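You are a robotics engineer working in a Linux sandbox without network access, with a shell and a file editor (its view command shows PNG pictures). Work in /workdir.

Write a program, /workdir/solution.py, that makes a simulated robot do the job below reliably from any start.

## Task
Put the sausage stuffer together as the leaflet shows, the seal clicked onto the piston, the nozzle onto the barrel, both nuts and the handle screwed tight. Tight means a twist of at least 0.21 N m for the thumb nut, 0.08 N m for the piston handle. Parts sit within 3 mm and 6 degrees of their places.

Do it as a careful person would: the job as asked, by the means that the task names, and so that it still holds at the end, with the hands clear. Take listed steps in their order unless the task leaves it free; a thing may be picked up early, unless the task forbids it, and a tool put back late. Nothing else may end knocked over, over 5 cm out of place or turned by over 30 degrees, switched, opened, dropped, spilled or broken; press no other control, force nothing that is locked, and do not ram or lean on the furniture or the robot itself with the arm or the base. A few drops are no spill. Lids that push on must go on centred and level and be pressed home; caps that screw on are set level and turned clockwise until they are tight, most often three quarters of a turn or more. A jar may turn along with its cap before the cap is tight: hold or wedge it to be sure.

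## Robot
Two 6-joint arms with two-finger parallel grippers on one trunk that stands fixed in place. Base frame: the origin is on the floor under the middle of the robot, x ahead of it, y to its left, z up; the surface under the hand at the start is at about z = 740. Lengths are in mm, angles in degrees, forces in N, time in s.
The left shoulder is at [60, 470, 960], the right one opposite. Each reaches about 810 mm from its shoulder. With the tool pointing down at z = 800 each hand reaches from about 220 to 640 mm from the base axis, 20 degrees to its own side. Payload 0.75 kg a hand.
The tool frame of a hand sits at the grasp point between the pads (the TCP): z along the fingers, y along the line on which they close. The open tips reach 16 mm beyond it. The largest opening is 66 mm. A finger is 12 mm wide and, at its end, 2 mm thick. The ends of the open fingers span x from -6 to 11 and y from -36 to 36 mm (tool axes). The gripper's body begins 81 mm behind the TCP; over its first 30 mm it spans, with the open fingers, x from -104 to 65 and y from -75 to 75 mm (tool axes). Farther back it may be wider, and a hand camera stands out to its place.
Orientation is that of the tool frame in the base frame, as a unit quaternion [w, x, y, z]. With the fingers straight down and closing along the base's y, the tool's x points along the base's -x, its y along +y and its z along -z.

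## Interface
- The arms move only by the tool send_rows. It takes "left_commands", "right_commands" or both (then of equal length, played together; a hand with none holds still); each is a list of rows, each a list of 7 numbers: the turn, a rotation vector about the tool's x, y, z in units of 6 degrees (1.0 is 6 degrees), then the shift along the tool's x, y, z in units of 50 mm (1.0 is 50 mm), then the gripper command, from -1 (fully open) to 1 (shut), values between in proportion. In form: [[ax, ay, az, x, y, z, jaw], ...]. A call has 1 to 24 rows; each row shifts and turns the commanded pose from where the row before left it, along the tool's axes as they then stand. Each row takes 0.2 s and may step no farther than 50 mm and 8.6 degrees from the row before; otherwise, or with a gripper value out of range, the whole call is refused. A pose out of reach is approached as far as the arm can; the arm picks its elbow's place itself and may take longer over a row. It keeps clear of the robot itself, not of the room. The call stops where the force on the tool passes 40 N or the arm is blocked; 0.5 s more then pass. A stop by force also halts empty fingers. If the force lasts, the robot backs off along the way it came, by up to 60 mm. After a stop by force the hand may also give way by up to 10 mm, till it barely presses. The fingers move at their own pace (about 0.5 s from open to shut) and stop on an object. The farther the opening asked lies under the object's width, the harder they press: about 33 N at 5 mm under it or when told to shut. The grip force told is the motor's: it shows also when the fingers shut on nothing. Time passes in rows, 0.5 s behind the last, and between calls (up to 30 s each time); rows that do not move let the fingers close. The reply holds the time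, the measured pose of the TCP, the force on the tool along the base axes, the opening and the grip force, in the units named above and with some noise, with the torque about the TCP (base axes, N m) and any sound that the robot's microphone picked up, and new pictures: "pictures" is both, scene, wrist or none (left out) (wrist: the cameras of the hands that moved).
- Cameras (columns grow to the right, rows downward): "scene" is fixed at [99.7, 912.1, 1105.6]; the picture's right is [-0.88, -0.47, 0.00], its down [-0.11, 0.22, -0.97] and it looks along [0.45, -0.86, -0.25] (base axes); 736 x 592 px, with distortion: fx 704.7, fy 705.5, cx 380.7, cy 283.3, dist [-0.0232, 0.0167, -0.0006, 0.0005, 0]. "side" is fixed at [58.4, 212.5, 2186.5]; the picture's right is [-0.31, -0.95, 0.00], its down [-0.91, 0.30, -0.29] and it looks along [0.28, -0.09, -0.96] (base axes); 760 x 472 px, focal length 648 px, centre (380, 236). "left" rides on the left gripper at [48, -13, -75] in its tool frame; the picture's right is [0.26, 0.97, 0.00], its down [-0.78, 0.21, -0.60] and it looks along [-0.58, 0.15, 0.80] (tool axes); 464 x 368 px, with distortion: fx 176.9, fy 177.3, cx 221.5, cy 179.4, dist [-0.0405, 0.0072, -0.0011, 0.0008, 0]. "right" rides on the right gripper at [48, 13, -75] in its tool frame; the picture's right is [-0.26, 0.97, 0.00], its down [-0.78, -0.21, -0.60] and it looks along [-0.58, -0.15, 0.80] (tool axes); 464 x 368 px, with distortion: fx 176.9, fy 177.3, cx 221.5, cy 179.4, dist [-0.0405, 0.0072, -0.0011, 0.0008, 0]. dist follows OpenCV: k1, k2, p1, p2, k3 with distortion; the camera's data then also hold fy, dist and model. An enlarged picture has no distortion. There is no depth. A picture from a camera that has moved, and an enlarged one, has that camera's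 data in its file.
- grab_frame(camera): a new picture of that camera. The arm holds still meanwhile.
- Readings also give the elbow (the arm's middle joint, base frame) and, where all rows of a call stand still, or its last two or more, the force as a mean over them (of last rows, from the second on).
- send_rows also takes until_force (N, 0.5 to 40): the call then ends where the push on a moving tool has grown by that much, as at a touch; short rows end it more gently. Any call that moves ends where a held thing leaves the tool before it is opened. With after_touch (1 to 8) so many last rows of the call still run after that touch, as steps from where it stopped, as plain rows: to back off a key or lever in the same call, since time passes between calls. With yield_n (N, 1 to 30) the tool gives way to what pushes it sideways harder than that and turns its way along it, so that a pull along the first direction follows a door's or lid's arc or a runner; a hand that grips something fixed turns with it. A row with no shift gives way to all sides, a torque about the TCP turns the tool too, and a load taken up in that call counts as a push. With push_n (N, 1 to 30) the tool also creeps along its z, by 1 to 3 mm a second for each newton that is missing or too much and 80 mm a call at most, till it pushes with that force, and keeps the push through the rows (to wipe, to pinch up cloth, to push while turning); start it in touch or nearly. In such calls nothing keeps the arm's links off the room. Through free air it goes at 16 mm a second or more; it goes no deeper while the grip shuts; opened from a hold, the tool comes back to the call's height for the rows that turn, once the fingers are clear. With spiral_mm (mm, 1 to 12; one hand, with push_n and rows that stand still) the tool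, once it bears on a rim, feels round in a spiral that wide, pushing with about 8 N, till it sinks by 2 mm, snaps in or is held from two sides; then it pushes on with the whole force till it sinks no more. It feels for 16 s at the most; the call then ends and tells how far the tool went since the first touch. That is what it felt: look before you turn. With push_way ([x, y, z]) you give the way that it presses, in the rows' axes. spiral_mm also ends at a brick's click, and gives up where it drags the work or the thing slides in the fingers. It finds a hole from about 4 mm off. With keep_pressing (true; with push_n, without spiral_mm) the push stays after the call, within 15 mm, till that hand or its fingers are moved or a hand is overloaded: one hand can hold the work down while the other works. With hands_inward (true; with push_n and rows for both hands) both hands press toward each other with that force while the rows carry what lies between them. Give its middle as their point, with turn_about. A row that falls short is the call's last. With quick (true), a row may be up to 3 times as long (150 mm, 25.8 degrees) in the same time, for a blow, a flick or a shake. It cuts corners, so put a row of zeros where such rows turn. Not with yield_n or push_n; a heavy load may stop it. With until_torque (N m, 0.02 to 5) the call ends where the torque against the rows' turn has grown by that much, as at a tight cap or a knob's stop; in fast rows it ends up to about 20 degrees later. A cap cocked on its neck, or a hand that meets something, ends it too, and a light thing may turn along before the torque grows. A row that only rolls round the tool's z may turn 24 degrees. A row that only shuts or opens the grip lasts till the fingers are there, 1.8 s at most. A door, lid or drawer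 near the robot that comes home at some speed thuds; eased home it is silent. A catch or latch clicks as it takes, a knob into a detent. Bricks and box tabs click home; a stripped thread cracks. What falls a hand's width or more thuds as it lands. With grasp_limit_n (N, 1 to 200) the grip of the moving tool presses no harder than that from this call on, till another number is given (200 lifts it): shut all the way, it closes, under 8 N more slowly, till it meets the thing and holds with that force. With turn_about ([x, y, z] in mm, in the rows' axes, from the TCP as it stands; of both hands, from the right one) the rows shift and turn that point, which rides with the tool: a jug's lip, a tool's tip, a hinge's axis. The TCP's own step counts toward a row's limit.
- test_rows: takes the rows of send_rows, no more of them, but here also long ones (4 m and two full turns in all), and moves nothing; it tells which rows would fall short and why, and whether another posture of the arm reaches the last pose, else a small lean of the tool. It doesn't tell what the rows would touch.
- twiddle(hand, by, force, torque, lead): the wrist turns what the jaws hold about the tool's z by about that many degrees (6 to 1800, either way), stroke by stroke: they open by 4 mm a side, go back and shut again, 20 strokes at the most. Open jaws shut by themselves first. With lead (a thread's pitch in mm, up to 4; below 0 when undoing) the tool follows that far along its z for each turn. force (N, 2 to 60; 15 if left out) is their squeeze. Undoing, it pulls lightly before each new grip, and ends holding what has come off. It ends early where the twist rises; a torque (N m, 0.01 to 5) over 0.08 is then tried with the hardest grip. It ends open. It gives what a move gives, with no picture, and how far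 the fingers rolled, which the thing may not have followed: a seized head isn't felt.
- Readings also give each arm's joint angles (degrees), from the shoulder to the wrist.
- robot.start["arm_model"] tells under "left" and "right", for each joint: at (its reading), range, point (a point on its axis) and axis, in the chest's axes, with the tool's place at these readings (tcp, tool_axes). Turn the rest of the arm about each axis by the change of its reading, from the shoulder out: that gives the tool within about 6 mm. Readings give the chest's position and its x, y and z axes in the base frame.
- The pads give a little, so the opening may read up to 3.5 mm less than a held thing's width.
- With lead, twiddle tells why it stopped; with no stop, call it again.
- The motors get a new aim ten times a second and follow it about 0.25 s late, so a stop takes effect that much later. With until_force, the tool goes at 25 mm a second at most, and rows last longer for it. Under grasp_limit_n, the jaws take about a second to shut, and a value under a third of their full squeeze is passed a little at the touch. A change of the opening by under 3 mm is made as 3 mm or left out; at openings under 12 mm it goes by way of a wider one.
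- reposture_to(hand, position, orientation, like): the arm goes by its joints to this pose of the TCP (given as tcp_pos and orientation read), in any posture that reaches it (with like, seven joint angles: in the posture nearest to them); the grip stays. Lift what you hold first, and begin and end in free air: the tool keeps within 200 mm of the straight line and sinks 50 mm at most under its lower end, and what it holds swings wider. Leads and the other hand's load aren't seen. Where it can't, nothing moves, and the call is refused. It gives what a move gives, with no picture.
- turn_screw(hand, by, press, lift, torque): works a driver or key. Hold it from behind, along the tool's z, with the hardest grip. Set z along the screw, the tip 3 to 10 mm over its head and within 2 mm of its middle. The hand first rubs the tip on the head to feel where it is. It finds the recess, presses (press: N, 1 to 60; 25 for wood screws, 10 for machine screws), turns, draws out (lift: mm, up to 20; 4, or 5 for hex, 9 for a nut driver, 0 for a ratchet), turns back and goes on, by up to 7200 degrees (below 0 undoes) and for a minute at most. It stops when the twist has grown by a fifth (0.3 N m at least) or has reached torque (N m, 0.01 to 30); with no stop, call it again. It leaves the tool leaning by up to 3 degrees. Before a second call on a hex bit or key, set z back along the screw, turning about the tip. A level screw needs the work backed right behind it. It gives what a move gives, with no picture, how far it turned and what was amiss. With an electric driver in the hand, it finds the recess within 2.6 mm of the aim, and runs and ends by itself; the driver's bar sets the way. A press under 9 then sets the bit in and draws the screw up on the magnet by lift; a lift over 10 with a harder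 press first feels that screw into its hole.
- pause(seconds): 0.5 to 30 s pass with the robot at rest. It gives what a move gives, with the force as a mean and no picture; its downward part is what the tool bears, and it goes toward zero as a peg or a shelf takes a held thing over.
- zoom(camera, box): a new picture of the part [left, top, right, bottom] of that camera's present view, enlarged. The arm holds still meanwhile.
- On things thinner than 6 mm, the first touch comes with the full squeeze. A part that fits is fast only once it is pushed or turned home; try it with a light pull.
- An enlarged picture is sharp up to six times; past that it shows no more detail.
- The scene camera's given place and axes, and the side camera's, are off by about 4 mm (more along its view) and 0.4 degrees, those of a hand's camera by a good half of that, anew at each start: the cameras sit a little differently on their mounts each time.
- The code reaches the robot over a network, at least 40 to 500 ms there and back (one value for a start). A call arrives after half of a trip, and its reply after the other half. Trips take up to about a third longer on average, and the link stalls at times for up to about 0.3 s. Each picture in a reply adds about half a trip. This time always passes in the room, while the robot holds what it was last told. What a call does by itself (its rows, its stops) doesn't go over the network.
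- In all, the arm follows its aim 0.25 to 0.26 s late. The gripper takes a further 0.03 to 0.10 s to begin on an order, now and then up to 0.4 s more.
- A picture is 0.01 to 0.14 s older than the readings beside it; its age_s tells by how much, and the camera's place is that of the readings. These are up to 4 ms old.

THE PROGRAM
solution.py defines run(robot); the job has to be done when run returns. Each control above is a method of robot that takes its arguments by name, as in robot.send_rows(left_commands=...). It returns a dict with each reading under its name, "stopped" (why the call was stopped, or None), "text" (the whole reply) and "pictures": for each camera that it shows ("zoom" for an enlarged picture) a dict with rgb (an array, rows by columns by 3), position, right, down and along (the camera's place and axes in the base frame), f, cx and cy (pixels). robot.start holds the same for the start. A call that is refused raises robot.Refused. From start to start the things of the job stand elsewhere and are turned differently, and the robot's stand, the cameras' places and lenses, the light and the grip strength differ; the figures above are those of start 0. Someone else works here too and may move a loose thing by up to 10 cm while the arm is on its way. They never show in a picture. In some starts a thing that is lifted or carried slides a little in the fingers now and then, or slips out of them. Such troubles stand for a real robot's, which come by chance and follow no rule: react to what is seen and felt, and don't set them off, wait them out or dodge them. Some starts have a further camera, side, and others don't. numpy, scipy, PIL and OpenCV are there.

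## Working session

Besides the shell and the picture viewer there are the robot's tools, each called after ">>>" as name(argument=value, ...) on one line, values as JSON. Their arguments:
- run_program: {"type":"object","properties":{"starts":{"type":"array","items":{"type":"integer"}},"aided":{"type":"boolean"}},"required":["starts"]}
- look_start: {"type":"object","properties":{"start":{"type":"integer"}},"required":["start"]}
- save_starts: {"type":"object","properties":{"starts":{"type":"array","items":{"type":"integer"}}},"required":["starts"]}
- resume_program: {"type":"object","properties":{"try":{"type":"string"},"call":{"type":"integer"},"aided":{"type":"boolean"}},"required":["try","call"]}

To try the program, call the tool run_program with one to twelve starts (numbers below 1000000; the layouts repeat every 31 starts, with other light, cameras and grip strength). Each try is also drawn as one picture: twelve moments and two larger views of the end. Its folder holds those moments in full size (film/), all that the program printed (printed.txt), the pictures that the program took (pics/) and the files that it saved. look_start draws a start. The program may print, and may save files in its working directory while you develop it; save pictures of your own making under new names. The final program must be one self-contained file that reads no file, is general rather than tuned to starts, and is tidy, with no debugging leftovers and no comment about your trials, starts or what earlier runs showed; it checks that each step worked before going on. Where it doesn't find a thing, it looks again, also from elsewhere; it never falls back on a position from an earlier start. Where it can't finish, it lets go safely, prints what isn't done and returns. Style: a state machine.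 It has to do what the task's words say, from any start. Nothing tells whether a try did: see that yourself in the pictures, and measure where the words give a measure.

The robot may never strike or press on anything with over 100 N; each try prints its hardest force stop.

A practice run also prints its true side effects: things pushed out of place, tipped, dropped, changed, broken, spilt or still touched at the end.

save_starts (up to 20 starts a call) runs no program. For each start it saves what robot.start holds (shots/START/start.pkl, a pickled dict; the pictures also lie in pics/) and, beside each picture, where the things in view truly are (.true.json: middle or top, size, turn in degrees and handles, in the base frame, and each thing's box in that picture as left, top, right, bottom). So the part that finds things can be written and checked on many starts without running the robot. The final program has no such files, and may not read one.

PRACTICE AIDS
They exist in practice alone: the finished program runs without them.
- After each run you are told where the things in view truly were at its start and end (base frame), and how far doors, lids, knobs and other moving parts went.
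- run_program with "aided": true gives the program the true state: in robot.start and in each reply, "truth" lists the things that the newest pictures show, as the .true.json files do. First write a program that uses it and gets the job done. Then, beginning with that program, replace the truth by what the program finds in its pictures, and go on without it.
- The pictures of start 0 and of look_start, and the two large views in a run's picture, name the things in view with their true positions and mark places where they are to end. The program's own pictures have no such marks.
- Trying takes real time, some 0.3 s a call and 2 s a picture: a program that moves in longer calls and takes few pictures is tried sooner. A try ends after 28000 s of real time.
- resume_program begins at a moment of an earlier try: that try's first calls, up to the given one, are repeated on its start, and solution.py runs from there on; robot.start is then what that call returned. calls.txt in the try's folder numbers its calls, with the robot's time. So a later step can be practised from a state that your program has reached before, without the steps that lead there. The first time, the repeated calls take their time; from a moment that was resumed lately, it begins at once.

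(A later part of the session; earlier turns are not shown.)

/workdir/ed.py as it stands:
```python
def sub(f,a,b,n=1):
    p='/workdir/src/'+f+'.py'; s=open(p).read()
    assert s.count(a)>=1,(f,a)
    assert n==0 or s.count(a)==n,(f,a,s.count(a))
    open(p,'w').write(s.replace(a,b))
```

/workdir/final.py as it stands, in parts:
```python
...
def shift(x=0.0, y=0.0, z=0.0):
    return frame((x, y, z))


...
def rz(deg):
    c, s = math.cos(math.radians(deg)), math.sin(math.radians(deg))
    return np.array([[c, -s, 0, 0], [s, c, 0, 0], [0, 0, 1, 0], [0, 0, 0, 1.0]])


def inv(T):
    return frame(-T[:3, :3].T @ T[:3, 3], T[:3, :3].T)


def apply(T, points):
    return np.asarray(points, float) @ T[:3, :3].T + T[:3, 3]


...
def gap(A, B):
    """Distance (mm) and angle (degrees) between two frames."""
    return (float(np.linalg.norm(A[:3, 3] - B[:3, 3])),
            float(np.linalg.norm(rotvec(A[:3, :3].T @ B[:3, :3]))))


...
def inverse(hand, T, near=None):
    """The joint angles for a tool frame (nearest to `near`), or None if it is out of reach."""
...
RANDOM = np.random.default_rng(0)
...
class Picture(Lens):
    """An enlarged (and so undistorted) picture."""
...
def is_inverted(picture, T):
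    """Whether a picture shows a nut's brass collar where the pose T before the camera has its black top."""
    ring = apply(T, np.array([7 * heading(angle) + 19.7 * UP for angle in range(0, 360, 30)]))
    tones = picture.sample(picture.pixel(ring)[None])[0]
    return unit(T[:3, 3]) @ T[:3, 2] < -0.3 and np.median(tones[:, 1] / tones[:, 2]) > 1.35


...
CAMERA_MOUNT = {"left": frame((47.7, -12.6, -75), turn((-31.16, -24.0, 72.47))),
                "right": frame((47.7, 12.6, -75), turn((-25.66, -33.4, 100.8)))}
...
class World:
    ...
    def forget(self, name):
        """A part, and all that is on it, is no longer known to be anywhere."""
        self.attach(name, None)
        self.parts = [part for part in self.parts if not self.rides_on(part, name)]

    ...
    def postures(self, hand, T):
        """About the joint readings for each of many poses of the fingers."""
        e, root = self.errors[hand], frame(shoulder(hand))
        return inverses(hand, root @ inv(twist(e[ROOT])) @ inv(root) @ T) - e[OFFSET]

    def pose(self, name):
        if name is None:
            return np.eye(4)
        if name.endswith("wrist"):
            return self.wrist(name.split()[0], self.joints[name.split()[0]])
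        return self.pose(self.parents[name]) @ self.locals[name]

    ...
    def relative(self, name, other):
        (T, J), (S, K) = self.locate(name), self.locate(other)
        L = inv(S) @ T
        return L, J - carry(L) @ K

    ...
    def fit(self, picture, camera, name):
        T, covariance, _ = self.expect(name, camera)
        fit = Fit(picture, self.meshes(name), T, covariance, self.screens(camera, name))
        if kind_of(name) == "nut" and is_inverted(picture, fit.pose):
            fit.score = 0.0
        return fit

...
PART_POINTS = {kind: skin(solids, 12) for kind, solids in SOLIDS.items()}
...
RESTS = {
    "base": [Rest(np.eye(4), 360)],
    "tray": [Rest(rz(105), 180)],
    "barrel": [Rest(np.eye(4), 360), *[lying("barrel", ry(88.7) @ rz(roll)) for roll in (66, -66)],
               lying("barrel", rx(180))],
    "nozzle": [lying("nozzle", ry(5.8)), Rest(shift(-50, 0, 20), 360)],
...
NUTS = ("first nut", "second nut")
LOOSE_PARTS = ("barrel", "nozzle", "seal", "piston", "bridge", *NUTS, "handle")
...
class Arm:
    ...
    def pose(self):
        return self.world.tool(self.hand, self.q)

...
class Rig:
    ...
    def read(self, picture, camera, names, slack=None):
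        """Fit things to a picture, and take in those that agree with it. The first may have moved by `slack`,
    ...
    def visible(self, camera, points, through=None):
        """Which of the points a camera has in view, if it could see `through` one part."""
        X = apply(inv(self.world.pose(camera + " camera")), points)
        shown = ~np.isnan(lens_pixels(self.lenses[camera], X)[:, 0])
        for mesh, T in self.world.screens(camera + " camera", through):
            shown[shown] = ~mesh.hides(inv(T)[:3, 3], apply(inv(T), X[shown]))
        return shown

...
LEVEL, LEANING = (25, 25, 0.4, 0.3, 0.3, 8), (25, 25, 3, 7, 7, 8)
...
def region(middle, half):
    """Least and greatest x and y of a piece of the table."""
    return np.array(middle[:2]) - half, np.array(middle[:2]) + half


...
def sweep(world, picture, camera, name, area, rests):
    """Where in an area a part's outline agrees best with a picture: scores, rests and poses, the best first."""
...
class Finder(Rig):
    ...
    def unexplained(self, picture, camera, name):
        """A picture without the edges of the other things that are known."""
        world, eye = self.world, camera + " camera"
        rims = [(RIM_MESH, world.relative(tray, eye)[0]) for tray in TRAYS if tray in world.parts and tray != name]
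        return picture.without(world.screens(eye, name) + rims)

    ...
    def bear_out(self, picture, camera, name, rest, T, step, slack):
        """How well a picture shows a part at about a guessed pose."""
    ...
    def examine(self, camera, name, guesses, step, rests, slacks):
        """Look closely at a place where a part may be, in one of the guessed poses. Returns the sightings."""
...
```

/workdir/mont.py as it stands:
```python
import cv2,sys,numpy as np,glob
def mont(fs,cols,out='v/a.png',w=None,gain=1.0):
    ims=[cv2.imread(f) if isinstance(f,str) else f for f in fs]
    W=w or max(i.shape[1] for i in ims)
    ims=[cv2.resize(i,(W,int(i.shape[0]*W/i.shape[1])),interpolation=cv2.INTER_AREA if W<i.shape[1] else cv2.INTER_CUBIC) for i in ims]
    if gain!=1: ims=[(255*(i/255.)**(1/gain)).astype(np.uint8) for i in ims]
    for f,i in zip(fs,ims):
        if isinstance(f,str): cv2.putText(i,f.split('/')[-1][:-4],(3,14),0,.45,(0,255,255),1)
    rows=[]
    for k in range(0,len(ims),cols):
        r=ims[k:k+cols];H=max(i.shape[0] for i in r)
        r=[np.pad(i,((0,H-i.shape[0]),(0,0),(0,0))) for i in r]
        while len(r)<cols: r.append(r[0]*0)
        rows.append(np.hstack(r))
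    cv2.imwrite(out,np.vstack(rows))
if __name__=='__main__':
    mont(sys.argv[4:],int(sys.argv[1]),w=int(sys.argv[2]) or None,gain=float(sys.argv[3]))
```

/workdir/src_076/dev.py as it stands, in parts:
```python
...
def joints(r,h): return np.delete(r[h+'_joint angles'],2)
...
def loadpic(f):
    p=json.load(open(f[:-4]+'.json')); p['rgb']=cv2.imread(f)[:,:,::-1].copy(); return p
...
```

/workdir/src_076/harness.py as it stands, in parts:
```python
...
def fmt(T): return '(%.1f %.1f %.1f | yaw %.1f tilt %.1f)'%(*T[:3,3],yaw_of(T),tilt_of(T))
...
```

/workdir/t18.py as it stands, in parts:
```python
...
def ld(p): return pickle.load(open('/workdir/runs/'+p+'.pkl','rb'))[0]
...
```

View /workdir/runs/076_start4011/film.png

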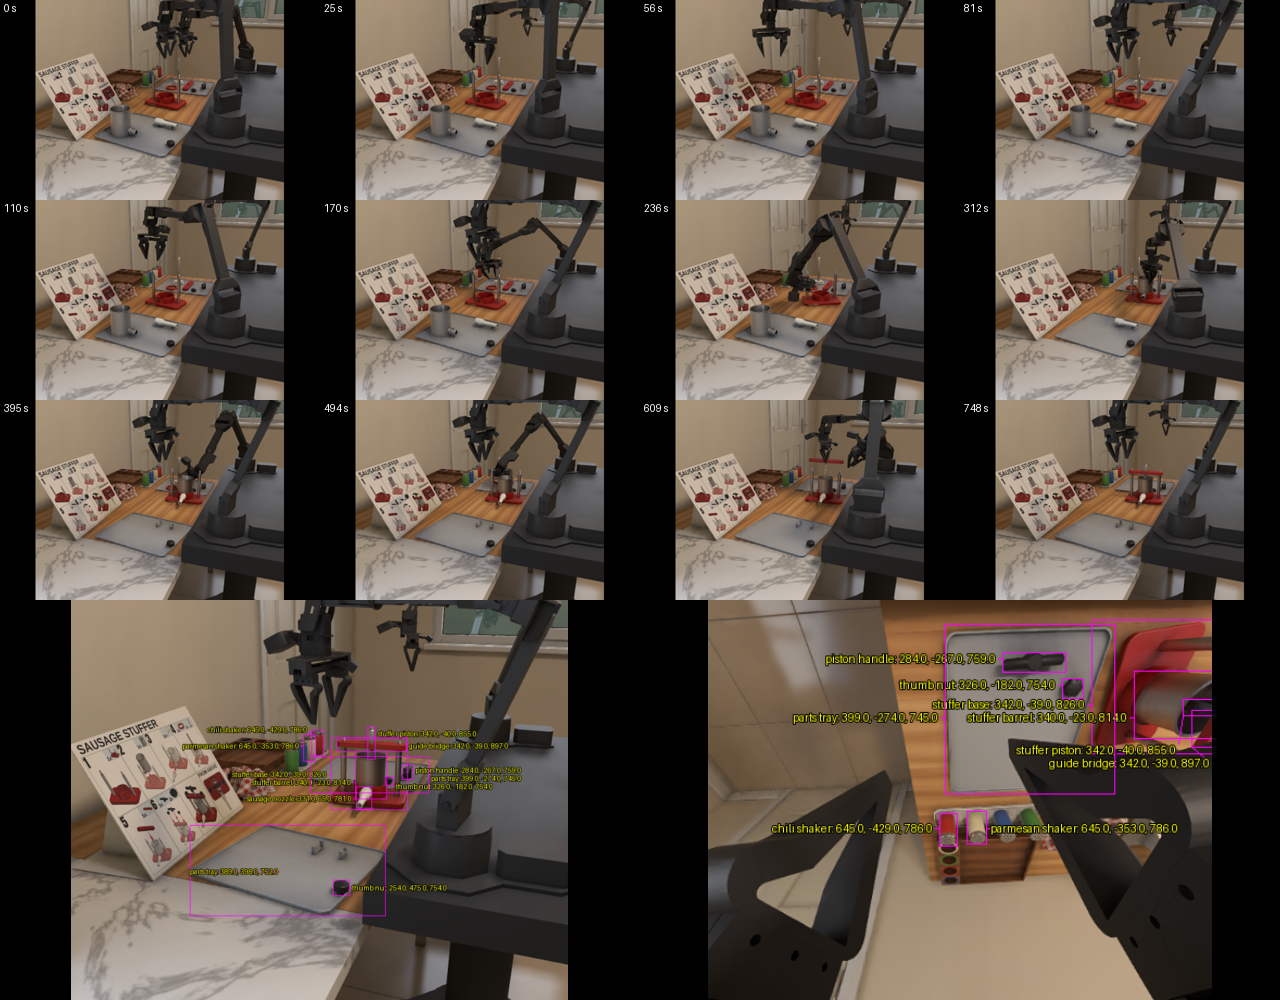

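```bash
cd /workdir; ls runs/076_start4011/; tail -60 runs/076_start4011/calls.txt | cut -c1-140; cat zp.py; sed -n 97,122p src/room.py; ls runs | grep -E "start(12|43|74|1004)$"
```

```text
calls.txt
film
film.png
pics
printed.txt
solution.py
297 611.6 s send_rows
298 612.8 s send_rows
299 613.3 s zoom
300 614.8 s send_rows
301 615.3 s zoom
302 616.8 s send_rows
303 618.0 s send_rows
304 619.3 s send_rows
305 620.9 s send_rows
306 621.3 s zoom
307 622.8 s send_rows
308 623.3 s zoom
309 624.0 s zoom
310 625.5 s send_rows
311 625.9 s zoom
312 626.6 s zoom
313 628.2 s send_rows
314 629.8 s send_rows
315 630.2 s zoom
316 632.6 s send_rows
317 632.9 s zoom
318 634.6 s send_rows
319 635.7 s send_rows
320 638.4 s send_rows
321 643.5 s send_rows
322 643.9 s zoom
323 662.4 s send_rows
324 663.9 s send_rows
325 669.4 s send_rows
326 670.5 s send_rows
327 676.2 s send_rows
328 678.0 s send_rows
329 679.3 s send_rows
330 679.6 s zoom
331 684.3 s send_rows
332 684.6 s zoom
333 686.2 s zoom
334 687.2 s zoom
335 687.8 s zoom
336 707.5 s send_rows
337 708.9 s send_rows
338 710.0 s send_rows
339 714.1 s send_rows
340 715.1 s send_rows
341 715.4 s zoom
342 716.2 s zoom
343 716.8 s zoom
344 717.4 s zoom
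345 736.5 s send_rows
346 737.9 s send_rows
347 738.9 s send_rows
348 740.0 s send_rows
349 740.3 s zoom
350 741.2 s zoom
351 741.8 s zoom
352 742.4 s zoom
353 744.6 s send_rows
354 746.0 s send_rows
355 747.1 s send_rows
356 748.2 s send_rows
import sys,glob,os,subprocess
d,a,b=sys.argv[1],int(sys.argv[2]),int(sys.argv[3])
calls=[l.split() for l in open(d+'/calls.txt')]
z=[int(c[0]) for c in calls if c[3] in('zoom','grab_frame')]
p=sorted(f for f in glob.glob(d+'/pics/*.png') if not os.path.basename(f).startswith('000'))
p.sort(key=lambda f:int(os.path.basename(f).split('_')[0]))
sel=[(c,f) for c,f in zip(z,p) if a<=c<=b]
print(len(z),len(p),[(c,os.path.basename(f)[:4]) for c,f in sel])
subprocess.run(['python3','mont.py',sys.argv[4] if len(sys.argv)>4 else '4',sys.argv[5] if len(sys.argv)>5 else '380','0.75']+[f for c,f in sel])
    return T


def thing_solids(world):
    found = [("table", *box(-400, 1500, -1500, 1500, 0, TABLE))] + [("robot", *solid) for solid in ROBOT]
    for name in world.parts:
        T = world.pose(name)
        found += [(name, T @ local, size) for local, size in SOLIDS[kind_of(name)]]
        if name in TRAYS:
            found.append(("table", *prism(160, 140, 20, 0, TRAY_FLOOR - TABLE, T)))
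        if name == "left tray":
            found += [("cradle", cradle_pose(world) @ local, size) for local, size in CRADLE]
    if all(tray in world.parts for tray in TRAYS):
        back = max(world.pose(name)[0, 3] + (170 if name in TRAYS else 130)
                   for name in (*TRAYS, "base") if name in world.parts)
        found.append(("clutter", *prism(300, 1500, 0, -100, 300, shift(back, 0, TABLE) @ ry(15) @ shift(300))))
    return found


def arm_solids(world, hand):
    T, points, half = world.pose(hand), chain(hand, world.joints[hand])[1], world.openings[hand] / 2
    solids = gripper_body(hand) + [box(-28, 28, -half - 28, half + 28, -76, -25),
                                   box(-18, 16, -half - 20, half + 20, -25, 16)]
    if world.screwing == hand:
        solids += [cylinder(110, -150, -76), cylinder(half + 32, -76, -25)]
    limbs = [limb(a, b, 45) for a, b in zip(points[1:4], [*points[2:4], apply(T, (0, 0, -150))])]
040_start12
041_start12
044_start43
045_start74
052_start1004
```

```bash
cd /workdir && ls runs/045_start74/*.pkl runs/044_start43/*.pkl runs/041_start12/*.pkl 2>/dev/null| tr '\n' ' '; grep -h "STATE NUT\|REACH first" -B1 runs/045_start74/log.txt runs/044_start43/log.txt | cut -c1-200; python3 zp.py runs/076_start4011 330 352 4 330
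```

```text
runs/041_start12/state_0.pkl runs/041_start12/state_123.pkl runs/041_start12/state_136.pkl runs/041_start12/state_150.pkl runs/041_start12/state_167.pkl runs/041_start12/state_192.pkl runs/041_start12/state_227.pkl runs/041_start12/state_245.pkl runs/041_start12/state_310.pkl runs/041_start12/state_35.pkl runs/041_start12/state_351.pkl runs/041_start12/state_369.pkl runs/041_start12/state_381.pkl runs/041_start12/state_441.pkl runs/041_start12/state_53.pkl runs/041_start12/state_554.pkl runs/041_start12/state_672.pkl runs/041_start12/state_803.pkl runs/041_start12/state_89.pkl runs/044_start43/state_0.pkl runs/044_start43/state_130.pkl runs/044_start43/state_177.pkl runs/044_start43/state_254.pkl runs/044_start43/state_288.pkl runs/044_start43/state_339.pkl runs/044_start43/state_43.pkl runs/044_start43/state_457.pkl runs/044_start43/state_562.pkl runs/044_start43/state_61.pkl runs/044_start43/state_692.pkl runs/044_start43/state_78.pkl runs/045_start74/state_0.pkl runs/045_start74/state_102.pkl runs/045_start74/state_121.pkl runs/045_start74/state_152.pkl runs/045_start74/state_165.pkl runs/045_start74/state_182.pkl runs/045_start74/state_223.pkl runs/045_start74/state_292.pkl runs/045_start74/state_308.pkl runs/045_start74/state_325.pkl runs/045_start74/state_361.pkl runs/045_start74/state_39.pkl runs/045_start74/state_417.pkl runs/045_start74/state_537.pkl runs/045_start74/state_63.pkl runs/045_start74/state_646.pkl runs/045_start74/state_799.pkl runs/045_start74/state_86.pkl SAVED 417 at call 417
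STATE NUT clock 792 real 1073
 REACH first nut left cost 6.1 lean 0 (254.0 473.9 744.2 | yaw 38.2 tilt 0.2) to (245.3 -19.0 904.0 | yaw -99.3 tilt 0.0) call 417
--
SAVED 537 at call 537
STATE NUT clock 1039 real 1615
--
SAVED 339 at call 339
STATE NUT clock 545 real 810
 REACH first nut left cost 6.2 lean 0 (253.4 467.3 744.0 | yaw 38.2 tilt 0.0) to (257.5 27.1 904.2 | yaw -164.5 tilt 0.1) call 339
--
SAVED 457 at call 457
STATE NUT clock 743 real 1127
147 147 [(330, '372_'), (332, '374_'), (333, '375_'), (334, '376_'), (335, '377_'), (341, '384_'), (342, '385_'), (343, '386_'), (344, '387_'), (349, '392_'), (350, '393_'), (351, '394_'), (352, '395_')]
```

View /workdir/v/a.png

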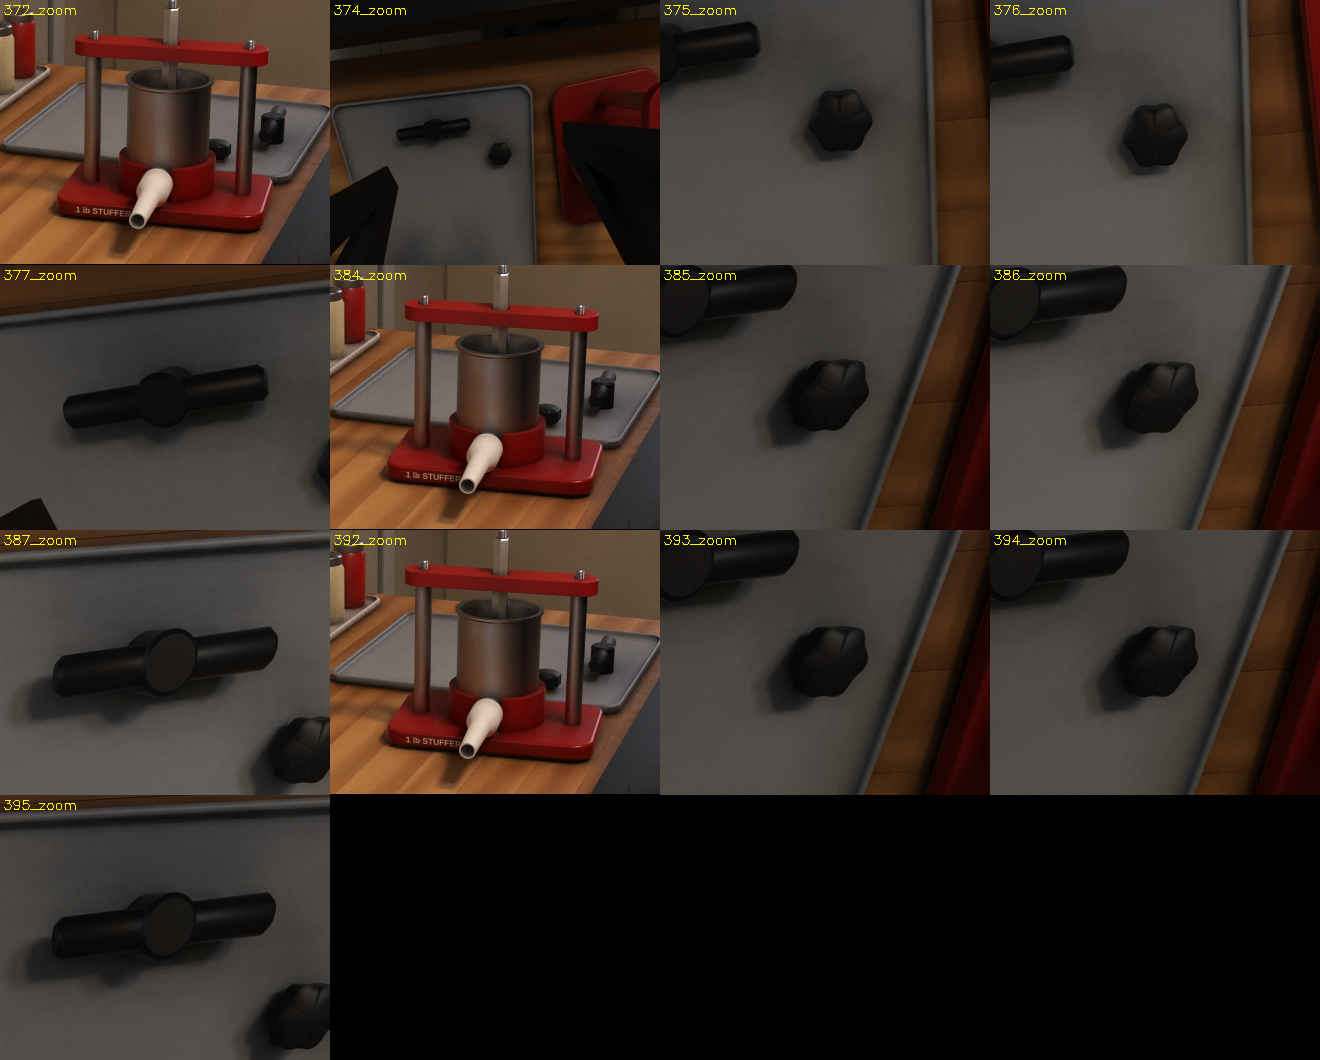

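```bash
cd /workdir && python3 zp.py runs/076_start4011 8 62 6 240
```

```text
147 147 [(9, '012_'), (11, '015_'), (12, '016_'), (15, '020_'), (16, '021_'), (17, '022_'), (18, '023_'), (19, '025_'), (20, '026_'), (23, '030_'), (24, '031_'), (25, '032_'), (28, '036_'), (29, '037_'), (30, '039_'), (31, '040_'), (35, '046_'), (37, '049_'), (38, '050_'), (40, '053_'), (41, '054_'), (42, '055_'), (43, '056_'), (44, '057_'), (45, '058_'), (46, '059_'), (48, '062_'), (49, '063_'), (52, '067_'), (53, '068_'), (54, '070_'), (56, '073_'), (57, '074_'), (58, '075_'), (61, '079_'), (62, '080_')]
```

View /workdir/v/a.png

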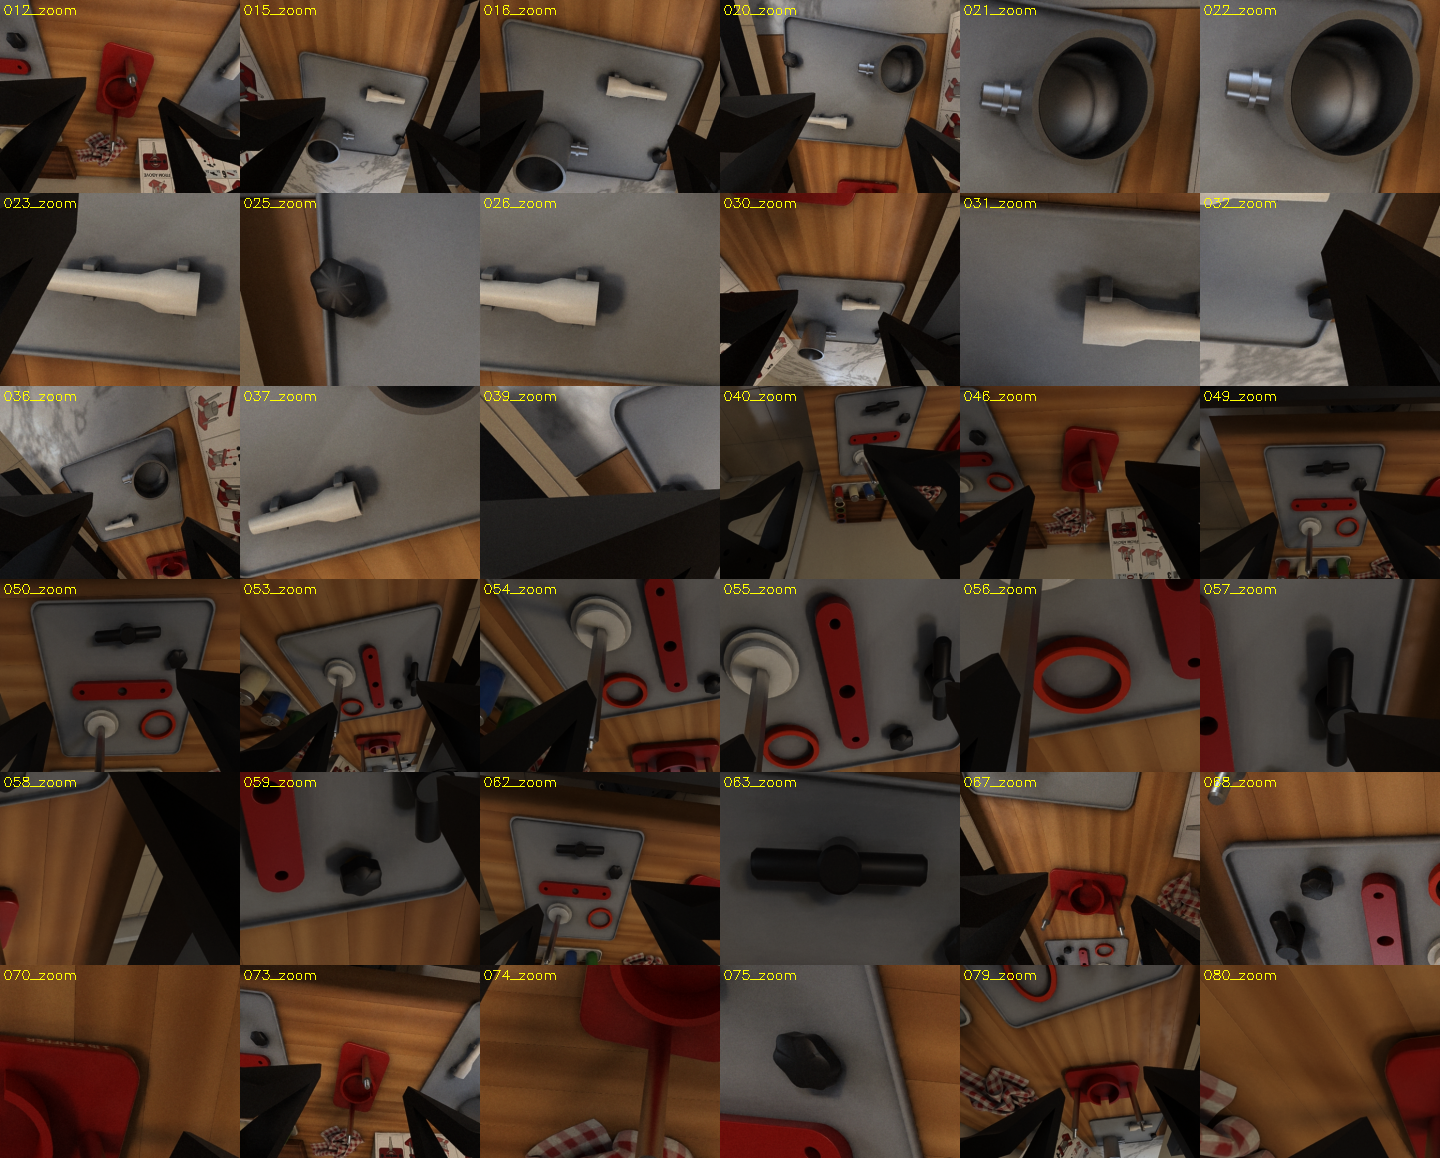

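```bash
cd /workdir && cat src/see.py | sed -n 1,238p; cat runs/076_start4011/pics/025_zoom.json; cat src/dev.py | head -50
```

```text
from parts import *

# ------------------------------------------------------------ edge fitting

RANDOM = np.random.default_rng(0)
EDGE_NOISE = 0.05


def camera_frame(data):
    axes = np.array([data["right"], data["down"], data["along"]], float).T
    return frame(data["position"], Rotation.from_matrix(axes).as_matrix())


def smooth(image, sigma):
    return cv2.GaussianBlur(image, (0, 0), sigma)


class Lens:
    """A camera without distortion."""

    def __init__(self, f, centre, size):
        self.f, self.centre, self.size = float(f), np.array(centre, float), np.array(size)

    def pixel(self, points):
        return self.centre + self.f * points[..., :2] / np.maximum(points[..., 2:], 1e-3)


class Picture(Lens):
    """An enlarged (and so undistorted) picture."""

    def __init__(self, data):
        self.rgb = np.asarray(data["rgb"])[:, :, :3]
        super().__init__(data["f"], (data["cx"], data["cy"]), self.rgb.shape[1::-1])
        self.stated = camera_frame(data)
        self.tones = smooth(np.sqrt(self.rgb.astype(np.float32) + 8), 0.7)
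        self.fields = {}

    def sample(self, uv):
        uv = uv.astype(np.float32)
        return cv2.remap(self.tones, uv[..., 0], uv[..., 1], cv2.INTER_LINEAR, borderMode=cv2.BORDER_REPLICATE)

    def without(self, screens):
        """A copy with no edges where the given meshes are."""
        mask = np.zeros(self.tones.shape[:2], np.uint8)
        for mesh, T in screens:
            corners = apply(T, mesh.triangles)
            for triangle in np.clip(self.pixel(corners[(corners[..., 2] > 8).all(1)]), -9000, 9000):
                cv2.fillConvexPoly(mask, triangle.round().astype(np.int32), 1)
        other = copy.copy(self)
        other.fields = {0: self.field(0) * (cv2.dilate(mask, np.ones((5, 5), np.uint8)) == 0)}
        return other

    def field(self, level):
        """Three complex edge maps, blurred by 2**level: any edge (at twice its angle), redness, lightness."""
        if level not in self.fields:
            if level == 0:
                tones = smooth(self.tones, 0.7)
                g = (cv2.Sobel(tones, cv2.CV_32F, 1, 0) + 1j * cv2.Sobel(tones, cv2.CV_32F, 0, 1)) / 8
                red, light = g[..., 0] - g[..., 1], g.mean(2)
                maps = [(g ** 2).mean(2) / (1.3 * smooth((abs(g) ** 2).mean(2), 1.3) + 0.06 ** 2),
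                        red / np.sqrt(1.3 * smooth(abs(red) ** 2, 1.3) + 0.25 ** 2),
                        light / np.sqrt(1.3 * smooth(abs(light) ** 2, 1.3) + 0.25 ** 2)]
            else:
                sigma = 1.2 * math.sqrt(3) * 2 ** (level - 1)
                maps = [2 * (smooth(m.real, sigma) + 1j * smooth(m.imag, sigma)) for m in self.field(level - 1)]
            maps = np.array(maps, np.complex64)
            maps[:, [0, -1]] = maps[:, :, [0, -1]] = 0
            self.fields[level] = maps
        return self.fields[level]


class Outline:
    """The visible edge points of a group of meshes at the pose T before the camera, `beyond` or more off its axis."""

    def __init__(self, picture, group, T, screens=(), spacing=4.0, margin=-3, beyond=0):
        self.picture = picture
        found = []
        for mesh, local in group:
            points, tangents, outward, colours, contour = mesh.outline(inv(T @ local)[:3, 3], spacing / picture.f)
            R = local[:3, :3].T
            found.append((apply(local, points), tangents @ R, outward @ R, colours, contour))
        points, tangents, outward, colours, contour = (np.concatenate(c) for c in zip(*found))
        lifted = apply(T, points + 0.5 * outward)
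        uv = picture.pixel(lifted)
        keep = (lifted[:, 2] > 15) & (uv > -margin).all(1) & (uv < picture.size - 1 + margin).all(1)
        for mesh, at in [(m, T @ local) for m, local in group] + list(screens):
            back = inv(at)
            keep[keep] = ~mesh.hides(back[:3, 3], apply(back, lifted[keep]))
        keep &= np.linalg.norm(points[:, :2], axis=1) >= beyond
        self.points, self.tangents, self.outward = points[keep], tangents[keep], outward[keep]
        self.colours, self.contour = colours[keep], contour[keep]
        self.shares = np.ones(len(self))

    def __len__(self):
        return len(self.points)

    def project(self, T):
        """Pixels, outward normals, and the shift along them for a twist of the group."""
        X = apply(T, self.points)
        f, uv = self.picture.f, self.picture.pixel(X)
        xy, depth = X[:, :2] / X[:, 2:], X[:, 2:]
        along, out = (v[:, :2] - xy * v[:, 2:] for v in (self.tangents @ T[:3, :3].T, self.outward @ T[:3, :3].T))
        normals = unit(along[:, ::-1] * [1, -1] + 1e-12)
        normals *= np.where(np.einsum("ij,ij->i", normals, out) < 0, -1, 1)[:, None]
        g = (np.c_[normals, -np.einsum("ij,ij->i", normals, xy)] * f / depth) @ T[:3, :3]
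        return uv, normals, np.c_[g, np.radians(cross(self.points, g))]

    def even(self, T, reach):
        """Let edges within `reach` pixels of each other count as one, and those that run a common way for less."""
        uv, normals = (v @ [1, 1j] for v in self.project(T)[:2])
        shares = 1 / np.exp(-abs(uv[:, None] - uv) ** 2 / reach ** 2).sum(1)
        self.shares = shares / np.sqrt((normals[:, None] * normals.conj()).real ** 8 @ shares)
        return self

    def scores(self, T, poses, level):
        """How well the picture's edges agree with the outline at each of many poses near T."""
        normals = self.project(T)[1] @ [1, 1j]
        signed = np.flatnonzero(self.contour & (self.colours != STEEL))
        index = np.r_[np.arange(len(self)), signed]
        layer = np.r_[np.zeros(len(self), int), np.where(self.colours[signed] == RED, 1, 2)]
        weight = np.r_[normals ** 2, np.where(self.colours[signed] == BLACK, 1, -1) * normals[signed]]
        X = poses[:, :3].astype(np.float32) @ np.r_[self.points[index].T, [np.ones(len(index))]].astype(np.float32)
        scale = np.float32(self.picture.f) / np.maximum(X[:, 2], 10)
        (width, height), centre = self.picture.size, (self.picture.centre + 0.5).astype(np.float32)
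        u = np.clip(X[:, 0] * scale + centre[0], 0, width - 1).astype(np.int32)
        v = np.clip(X[:, 1] * scale + centre[1], 0, height - 1).astype(np.int32)
        seen = self.picture.field(level).ravel()[(layer * height + v) * width + u]
        shares = self.shares[index] / max(self.shares[index].sum(), 1e-6)
        return (seen @ (shares * weight.conj()).astype(np.complex64)).real

    def match(self, T, sigma):
        """For each point the offset of the likeliest edge of the right kind, its weight, and the Jacobian."""
        uv, normals, J = self.project(T)
        reach = np.ceil(2.5 * sigma + 1)
        offsets = np.arange(-reach - 0.5, reach + 0.6, 0.5)
        line = uv[:, None] + offsets[:, None] * normals[:, None]
        side = normals[:, None, ::-1] * [1.2, -1.2]
        tones = sum(self.picture.sample(line + k * side) for k in (-1, 0, 1)) / 3
        slope = tones[:, 2:] - tones[:, :-2]
        strength = np.sqrt((slope ** 2).mean(2))
        light, redness = slope.mean(2), slope[..., 0] - slope[..., 1]
        for colour, fits in ((RED, redness < 0), (BLACK, light > 0), (WHITE, light < 0)):
            mine = (self.contour & (self.colours == colour))[:, None]
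            strength = np.where(mine & ~fits, 0.3 * strength, strength)
        offsets, mid, before, after = offsets[2:-2], strength[:, 1:-1], strength[:, :-2], strength[:, 2:]
        clear = np.clip(mid - EDGE_NOISE, 0, None)
        score = clear / (clear + 0.25) * np.exp(-0.5 * (offsets / (sigma + 0.5)) ** 2)
        k = np.argmax(score * ((mid >= before) & (mid > after)), 1)
        i = np.arange(len(k))
        m, b, a, c = mid[i, k], before[i, k], after[i, k], clear[i, k]
        offset = offsets[k] + 0.25 * np.clip((a - b) / np.maximum(2 * m - a - b, 1e-6), -1, 1)
        return offset, (c / (c + 0.12)) * ((m >= b) & (m > a)), J


def twists(d):
    poses = np.tile(np.eye(4), (len(d), 1, 1))
    poses[:, :3, :3] = Rotation.from_rotvec(d[:, 3:], degrees=True).as_matrix()
    poses[:, :3, 3] = d[:, :3]
    return poses


def search(picture, group, T0, covariance, screens=()):
    """The pose within the given uncertainty at which the outline agrees best with the picture."""
    outline = Outline(picture, group, T0, screens, spacing=4.0)
    if len(outline) > 200:
        outline = Outline(picture, group, T0, screens, spacing=len(outline) / 45)
    if len(outline) < 12:
        return T0
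    J = outline.project(T0)[2]
    prior, pixels = np.linalg.inv(covariance), J.T @ J / len(J)
    spread = math.sqrt(np.trace(pixels @ covariance))
    if spread < 0.8:
        return T0
    d = RANDOM.multivariate_normal(np.zeros(6), 1.7 * covariance, int(np.clip(300 * spread, 500, 4000)))
    top = int(np.clip(np.log2(spread / 2), 0, 3))
    for level in [*range(top, 0, -1), min(top, 1), 0, 0]:
        score = outline.scores(T0, T0 @ twists(d), level) - 0.004 * np.einsum("ij,jk,ik->i", d, prior, d)
        best = d[np.argsort(-score)[:30]]
        jitter = np.linalg.inv(pixels / (0.7 * 2 ** level) ** 2 + 4 * prior)
        d = np.r_[best, np.repeat(best, 16, 0) + RANDOM.multivariate_normal(np.zeros(6), jitter, 16 * len(best))]
    return T0 @ twist(best[0])


class Fit:
    """The pose before the camera that fits a group of meshes to a picture's edges, given a prior."""

    def __init__(self, picture, group, T0, covariance, screens=()):
        prior, T = np.linalg.inv(covariance), search(picture, group, T0, covariance, screens)
        self.information, self.gradient = np.zeros((6, 6)), np.zeros(6)
        self.score, self.count, self.spread = 0.0, 0, 0.0
        for step, sigma in enumerate((1.5, 1.2, 1.0, 0.7, 0.5, 0.5)):
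            if step % 3 == 0:
                outline = Outline(picture, group, T, screens)
            if len(outline) < 12:
                break
            offset, weight, J = outline.match(T, sigma)
            known, d = untwist(inv(T0) @ T), np.zeros(6)
            for _ in range(4):
                w = weight / (1 + ((offset - J @ d) / (1.2 * sigma)) ** 2) ** 2 / (2.5 * sigma) ** 2
                H, g = J.T @ (w[:, None] * J), J.T @ (w * offset)
                d = np.linalg.solve(H + prior, g - prior @ known)
            T = T @ twist(d)
            self.information, self.gradient = H, g - H @ d
        else:
            self.score, self.count = float(outline.scores(T, T[None], 0)[0]), len(outline)
            self.spread = math.sqrt(np.trace(J.T @ J @ covariance) / len(J))
        self.pose = T
        known = untwist(inv(T0) @ T)
        self.surprise = math.sqrt(known @ prior @ known)

    @property
    def convincing(self):
        """The wider the search was (`spread`, in pixels), the better the edges have to agree."""
        return (self.count >= 20 and self.surprise < 6 and self.score > 0.4 + 0.01 * min(self.spread, 15)
                and self.score * math.sqrt(self.count) > 2 + 1.2 * math.log1p(self.spread))


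def is_inverted(picture, T):
    """Whether a picture shows a nut's brass collar where the pose T before the camera has its black top."""
    ring = apply(T, np.array([7 * heading(angle) + 19.7 * UP for angle in range(0, 360, 30)]))
    tones = picture.sample(picture.pixel(ring)[None])[0]
    return unit(T[:3, 3]) @ T[:3, 2] < -0.3 and np.median(tones[:, 1] / tones[:, 2]) > 1.35


def facing(picture, group, T, screens, beyond):
    """The turn about its axis at which a nearly symmetric part agrees best with a picture; None if in doubt.
    Only what lies `beyond` that far from the axis tells."""
    turns = np.arange(-9, 351, 2.0)
    for level in (0, 1):
        evidence = []
        for near in turns.reshape(-1, 10):
            middle = T @ rz(near.mean())
            outline = Outline(picture, group, middle, screens, beyond=beyond)
            evidence += list((outline.scores(middle, T @ np.array([rz(a) for a in near]), level) - 0.2) * len(outline))
        best = turns[np.argmax(evidence)]
        if max(evidence) > np.array(evidence)[abs(wrap(turns - best)) > 25].max() + 9 + 3 * level:
            return best
    return None
{"position": [384.0, 432.4, 1129.3], "right": [0.9973, 0.0071, 0.0731], "down": [-0.0209, -0.9267, 0.3752], "along": [0.0705, -0.3757, -0.9241], "f": 1004.2, "cx": 684.1, "cy": 736.9, "age_s": 0.029}import pickle,time
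from kin import *
def pose(r,h):
    q=r[h+'_orientation']; return frame(r[h+'_tcp_pos'],Rotation.from_quat([q[1],q[2],q[3],q[0]]).as_matrix())
def joints(r,h): return np.delete(r[h+'_joint angles'],2)
class A0:
    def __init__(s,robot,h):
        s.r=robot;s.h=h;s.cmd=pose(robot.start,h);s.last=robot.start;s.jaw=-1;s.log=[]
        s.band=np.array([.2,.6,.6,.3,.3,.5])
    @property
    def T(s): return pose(s.last,s.h)
    @property
    def q(s): return inverse(s.h,s.T,joints(s.last,s.h))
    def send(s,Ts,**k):
        for i in range(0,len(Ts),24):
            rows=[]
            for T in Ts[i:i+24]:
                D=inv(s.cmd)@T; rows.append(list(rotvec(D)/6)+list(D[:3,3]/50)+[s.jaw]); s.cmd=T
            s.last=s.r.send_rows(**{s.h+'_commands':rows},**k)
            s.log.append((s.cmd,{a:b for a,b in s.last.items() if a!='pictures'}))
            if s.last['stopped']: print('STOP',s.last['stopped']); break
        return s.last
    def line(s,T,step=40,still=0,**k):
        d,a=gap(s.cmd,T); n=int(max(d/step,a/8))+1
        return s.send([blend(s.cmd,T,(i+1)/n) for i in range(n)]+[T]*still,**k)
    def settle(s,T,n=4,show=False):
        qs=inverse(s.h,T,s.q)
        for i in range(n):
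            q=s.q; c=inverse(s.h,s.cmd,q); e=qs-q; lag=c-q
            if show: print('   ',np.round(s.T[:3,3]-T[:3,3],1),np.round(e,2),np.round(lag,2))
            if gap(s.T,T)[0]<.3 and gap(s.T,T)[1]<.3: break
            tol=np.array([.02,.03,.04,.1,.07,.2])
            new=c.copy()
            for j in range(6):
                if abs(e[j])<tol[j]: continue
                sg=np.sign(e[j])
                new[j]=qs[j]+sg*max(sg*lag[j],.7*s.band[j])
            s.send([forward(s.h,new)]*2)
        if show: print('  =',np.round(s.T[:3,3]-T[:3,3],1),np.round(qs-s.q,2))
def truth(r): 
    d={}
    for t in r.get('truth',[]): d.setdefault(t['name'],[]).append(t)
    return d
def cam_of(p): return frame(p['position'],np.array([p['right'],p['down'],p['along']]).T)
import json
def loadpic(f):
    p=json.load(open(f[:-4]+'.json')); p['rgb']=cv2.imread(f)[:,:,::-1].copy(); return p
def overlay(pic,items,screens=(),s=2,gain=.75):
    from see import Outline
    im=cv2.resize((255*(pic.rgb[:,:,::-1]/255.)**gain).astype(np.uint8),None,fx=s,fy=s,interpolation=cv2.INTER_CUBIC)
```

View /workdir/runs/076_start4011/pics/025_zoom.png

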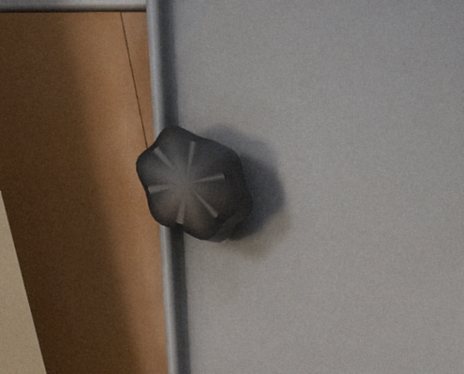

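```bash
cd /workdir && cat > t82.py <<'EOF'
from t18 import *
j=ld('045_start74/state_39'); W=j.world
print(W.parts)
def setup(f):
    d=loadpic('/workdir/runs/076_start4011/pics/'+f); p=Picture(d)
    q=inverse('left',p.stated@inv(CAMERA_MOUNT['left']),W.postures('left',p.stated@inv(CAMERA_MOUNT['left']))); W.joints['left']=q; W.openings['left']=66
    return p
p=setup('025_zoom.png')
C=W.pose('left camera'); print(fmt(C),fmt(p.stated))
ray=C[:3,:3]@np.array([(195-p.centre[0])/p.f,(185-p.centre[1])/p.f,1]); P=C[:3,3]+ray*(754-C[2,3])/ray[2]; print(P)
W.forget('first nut')
for k in range(10):
    T=shift(P[0]+RANDOM.normal(0,3),P[1]+RANDOM.normal(0,3),744)@rz(RANDOM.choice([0,30])+RANDOM.uniform(-15,15))
    for sl in (LEVEL,LEANING):
        s=j.bear_out(p,'left','first nut',RESTS['nut'][0],T,6,sl); f=s.fit
        pts=apply(f.pose,PART_POINTS['nut']); shown=j.visible('left',apply(W.pose('left camera'),pts),'first nut')
        print(s.sure,'%.2f'%f.score,f.count,'%.1f'%f.surprise,'inv',is_inverted(p,f.pose),'shown %.2f'%shown.mean(),fmt(C@f.pose))
EOF
python3 t82.py
```

```text
['base', 'left tray', 'barrel', 'nozzle', 'first nut', 'right tray', 'piston', 'bridge', 'seal', 'handle', 'second nut']
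(386.1 434.2 1133.9 | yaw -1.2 tilt 157.3) (384.0 432.4 1129.3 | yaw 0.4 tilt 157.5)
[252.67 478.6  754.  ]
True 0.89 97 1.5 inv False shown 1.00 (255.1 477.7 748.1 | yaw -21.4 tilt 0.1)
True 0.84 98 1.3 inv False shown 1.00 (255.3 477.6 748.9 | yaw -21.4 tilt 0.1)
True 0.89 97 2.8 inv False shown 1.00 (255.1 477.7 748.2 | yaw -21.4 tilt 0.1)
True 0.84 99 2.6 inv False shown 1.00 (255.4 477.6 748.9 | yaw -21.4 tilt 0.1)
False 0.35 97 3.9 inv False shown 1.00 (263.9 474.8 744.4 | yaw -14.9 tilt 0.0)
True 0.86 97 2.6 inv False shown 1.00 (255.2 477.6 748.8 | yaw -21.3 tilt 0.2)
True 0.84 92 2.5 inv False shown 1.00 (254.9 477.7 747.9 | yaw 38.5 tilt 0.1)
True 0.86 98 2.4 inv False shown 1.00 (255.3 477.6 748.9 | yaw 38.6 tilt 0.1)
False 0.34 97 3.3 inv False shown 1.00 (263.8 473.7 744.3 | yaw 32.4 tilt 0.0)
False 0.27 97 2.8 inv False shown 1.00 (261.6 474.4 745.9 | yaw 30.3 tilt 3.8)
True 0.87 96 1.5 inv False shown 1.00 (255.0 477.7 748.0 | yaw 38.5 tilt 0.1)
True 0.86 98 1.3 inv False shown 1.00 (255.3 477.6 748.9 | yaw 38.7 tilt 0.1)
True 0.87 96 1.5 inv False shown 1.00 (255.0 477.7 748.0 | yaw 38.5 tilt 0.1)
True 0.86 98 1.3 inv False shown 1.00 (255.4 477.6 748.9 | yaw 38.7 tilt 0.1)
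False 0.36 93 3.3 inv False shown 1.00 (265.0 474.6 744.4 | yaw -14.0 tilt 0.0)
False 0.39 99 3.1 inv False shown 1.00 (263.2 474.4 746.1 | yaw -20.5 tilt 2.8)
False 0.28 94 2.6 inv False shown 1.00 (264.3 478.0 744.4 | yaw 11.2 tilt 0.0)
False 0.28 94 2.9 inv False shown 1.00 (264.9 479.2 745.7 | yaw 15.7 tilt 7.3)
False 0.27 95 3.2 inv False shown 1.00 (264.1 477.3 744.3 | yaw 5.1 tilt 0.0)
False 0.27 94 3.5 inv False shown 1.00 (264.8 476.1 745.6 | yaw 12.5 tilt 4.2)
```

```bash
cd /workdir && python3 - <<'EOF'
from ed import sub
sub('find','''        if len(rests) > 1:
            near =''','''        if name in LOOSE_PARTS:
            near =''')
sub('find','''            sure = not is_inverted(picture, fit.pose)
''','''            others = [world.relative(nut, eye)[0] for nut in NUTS if nut != name and nut in world.parts]
            sure = not is_inverted(picture, fit.pose) and all(gap(fit.pose, other)[0] > 22 for other in others)
''')
EOF
cat >> t82.py <<'EOF'
print('examine')
j.zoom=lambda c,b=None:p
for k in range(6):
    T=shift(P[0]+10+RANDOM.normal(0,3),P[1]+RANDOM.normal(0,3),744)@rz(RANDOM.uniform(0,60)); t=time.time()
    ss=j.examine('left','first nut',[(RESTS['nut'][0],T)],6,RESTS['nut'][:1],[LEVEL,LEANING])
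    print([(s.sure,round(s.fit.score,2)) for s in ss],'%.1fs'%(time.time()-t))
EOF
python3 t82.py | tail -7; grep -n "" runs/076_start4005/calls.txt | awk '{print $1,$2,$4}' | sed 's/^[0-9]*://' | awk '{ if ($2-p>6) print "gap",$0; p=$2}' | tail -22 | tr '\n' ';'
```

```text
examine
[] 0.2s
[] 0.2s
[] 0.2s
[] 0.2s
[] 0.2s
[] 0.2s
gap 43 77.8 send_rows;gap 67 118.2 send_rows;gap 202 339.8 send_rows;gap 232 384.8 send_rows;gap 810 1241.8 send_rows;
```

```bash
cd /workdir && cat > t83.py <<'EOF'
exec(open('/workdir/t82.py').read().split("for k in range(10)")[0])
STATE['n']=0
for pic in (j.unexplained(p,'left','first nut'),p):
    found,step=F.sweep(W,pic,'left','first nut',region((262,477),17),RESTS['nut'][:1])
    print(step,[(round(float(s),2),fmt(T)) for s,r,T in found])
EOF
python3 t83.py; python3 mont.py 2 600 0.75 /tmp/off/ov/001.jpg /tmp/off/ov/002.jpg
```

```text
['base', 'left tray', 'barrel', 'nozzle', 'first nut', 'right tray', 'piston', 'bridge', 'seal', 'handle', 'second nut']
(386.1 434.2 1133.9 | yaw -1.2 tilt 157.3) (384.0 432.4 1129.3 | yaw 0.4 tilt 157.5)
[252.67 478.6  754.  ]
2.3154472913260826 [(0.98, '(266.5 472.5 744.0 | yaw 33.8 tilt 0.0)'), (0.96, '(264.3 477.0 744.0 | yaw -3.7 tilt 0.0)')]
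2.3154472913260826 [(1.0, '(266.5 472.5 744.0 | yaw 33.8 tilt 0.0)'), (0.97, '(266.5 477.0 744.0 | yaw -3.7 tilt 0.0)')]
```

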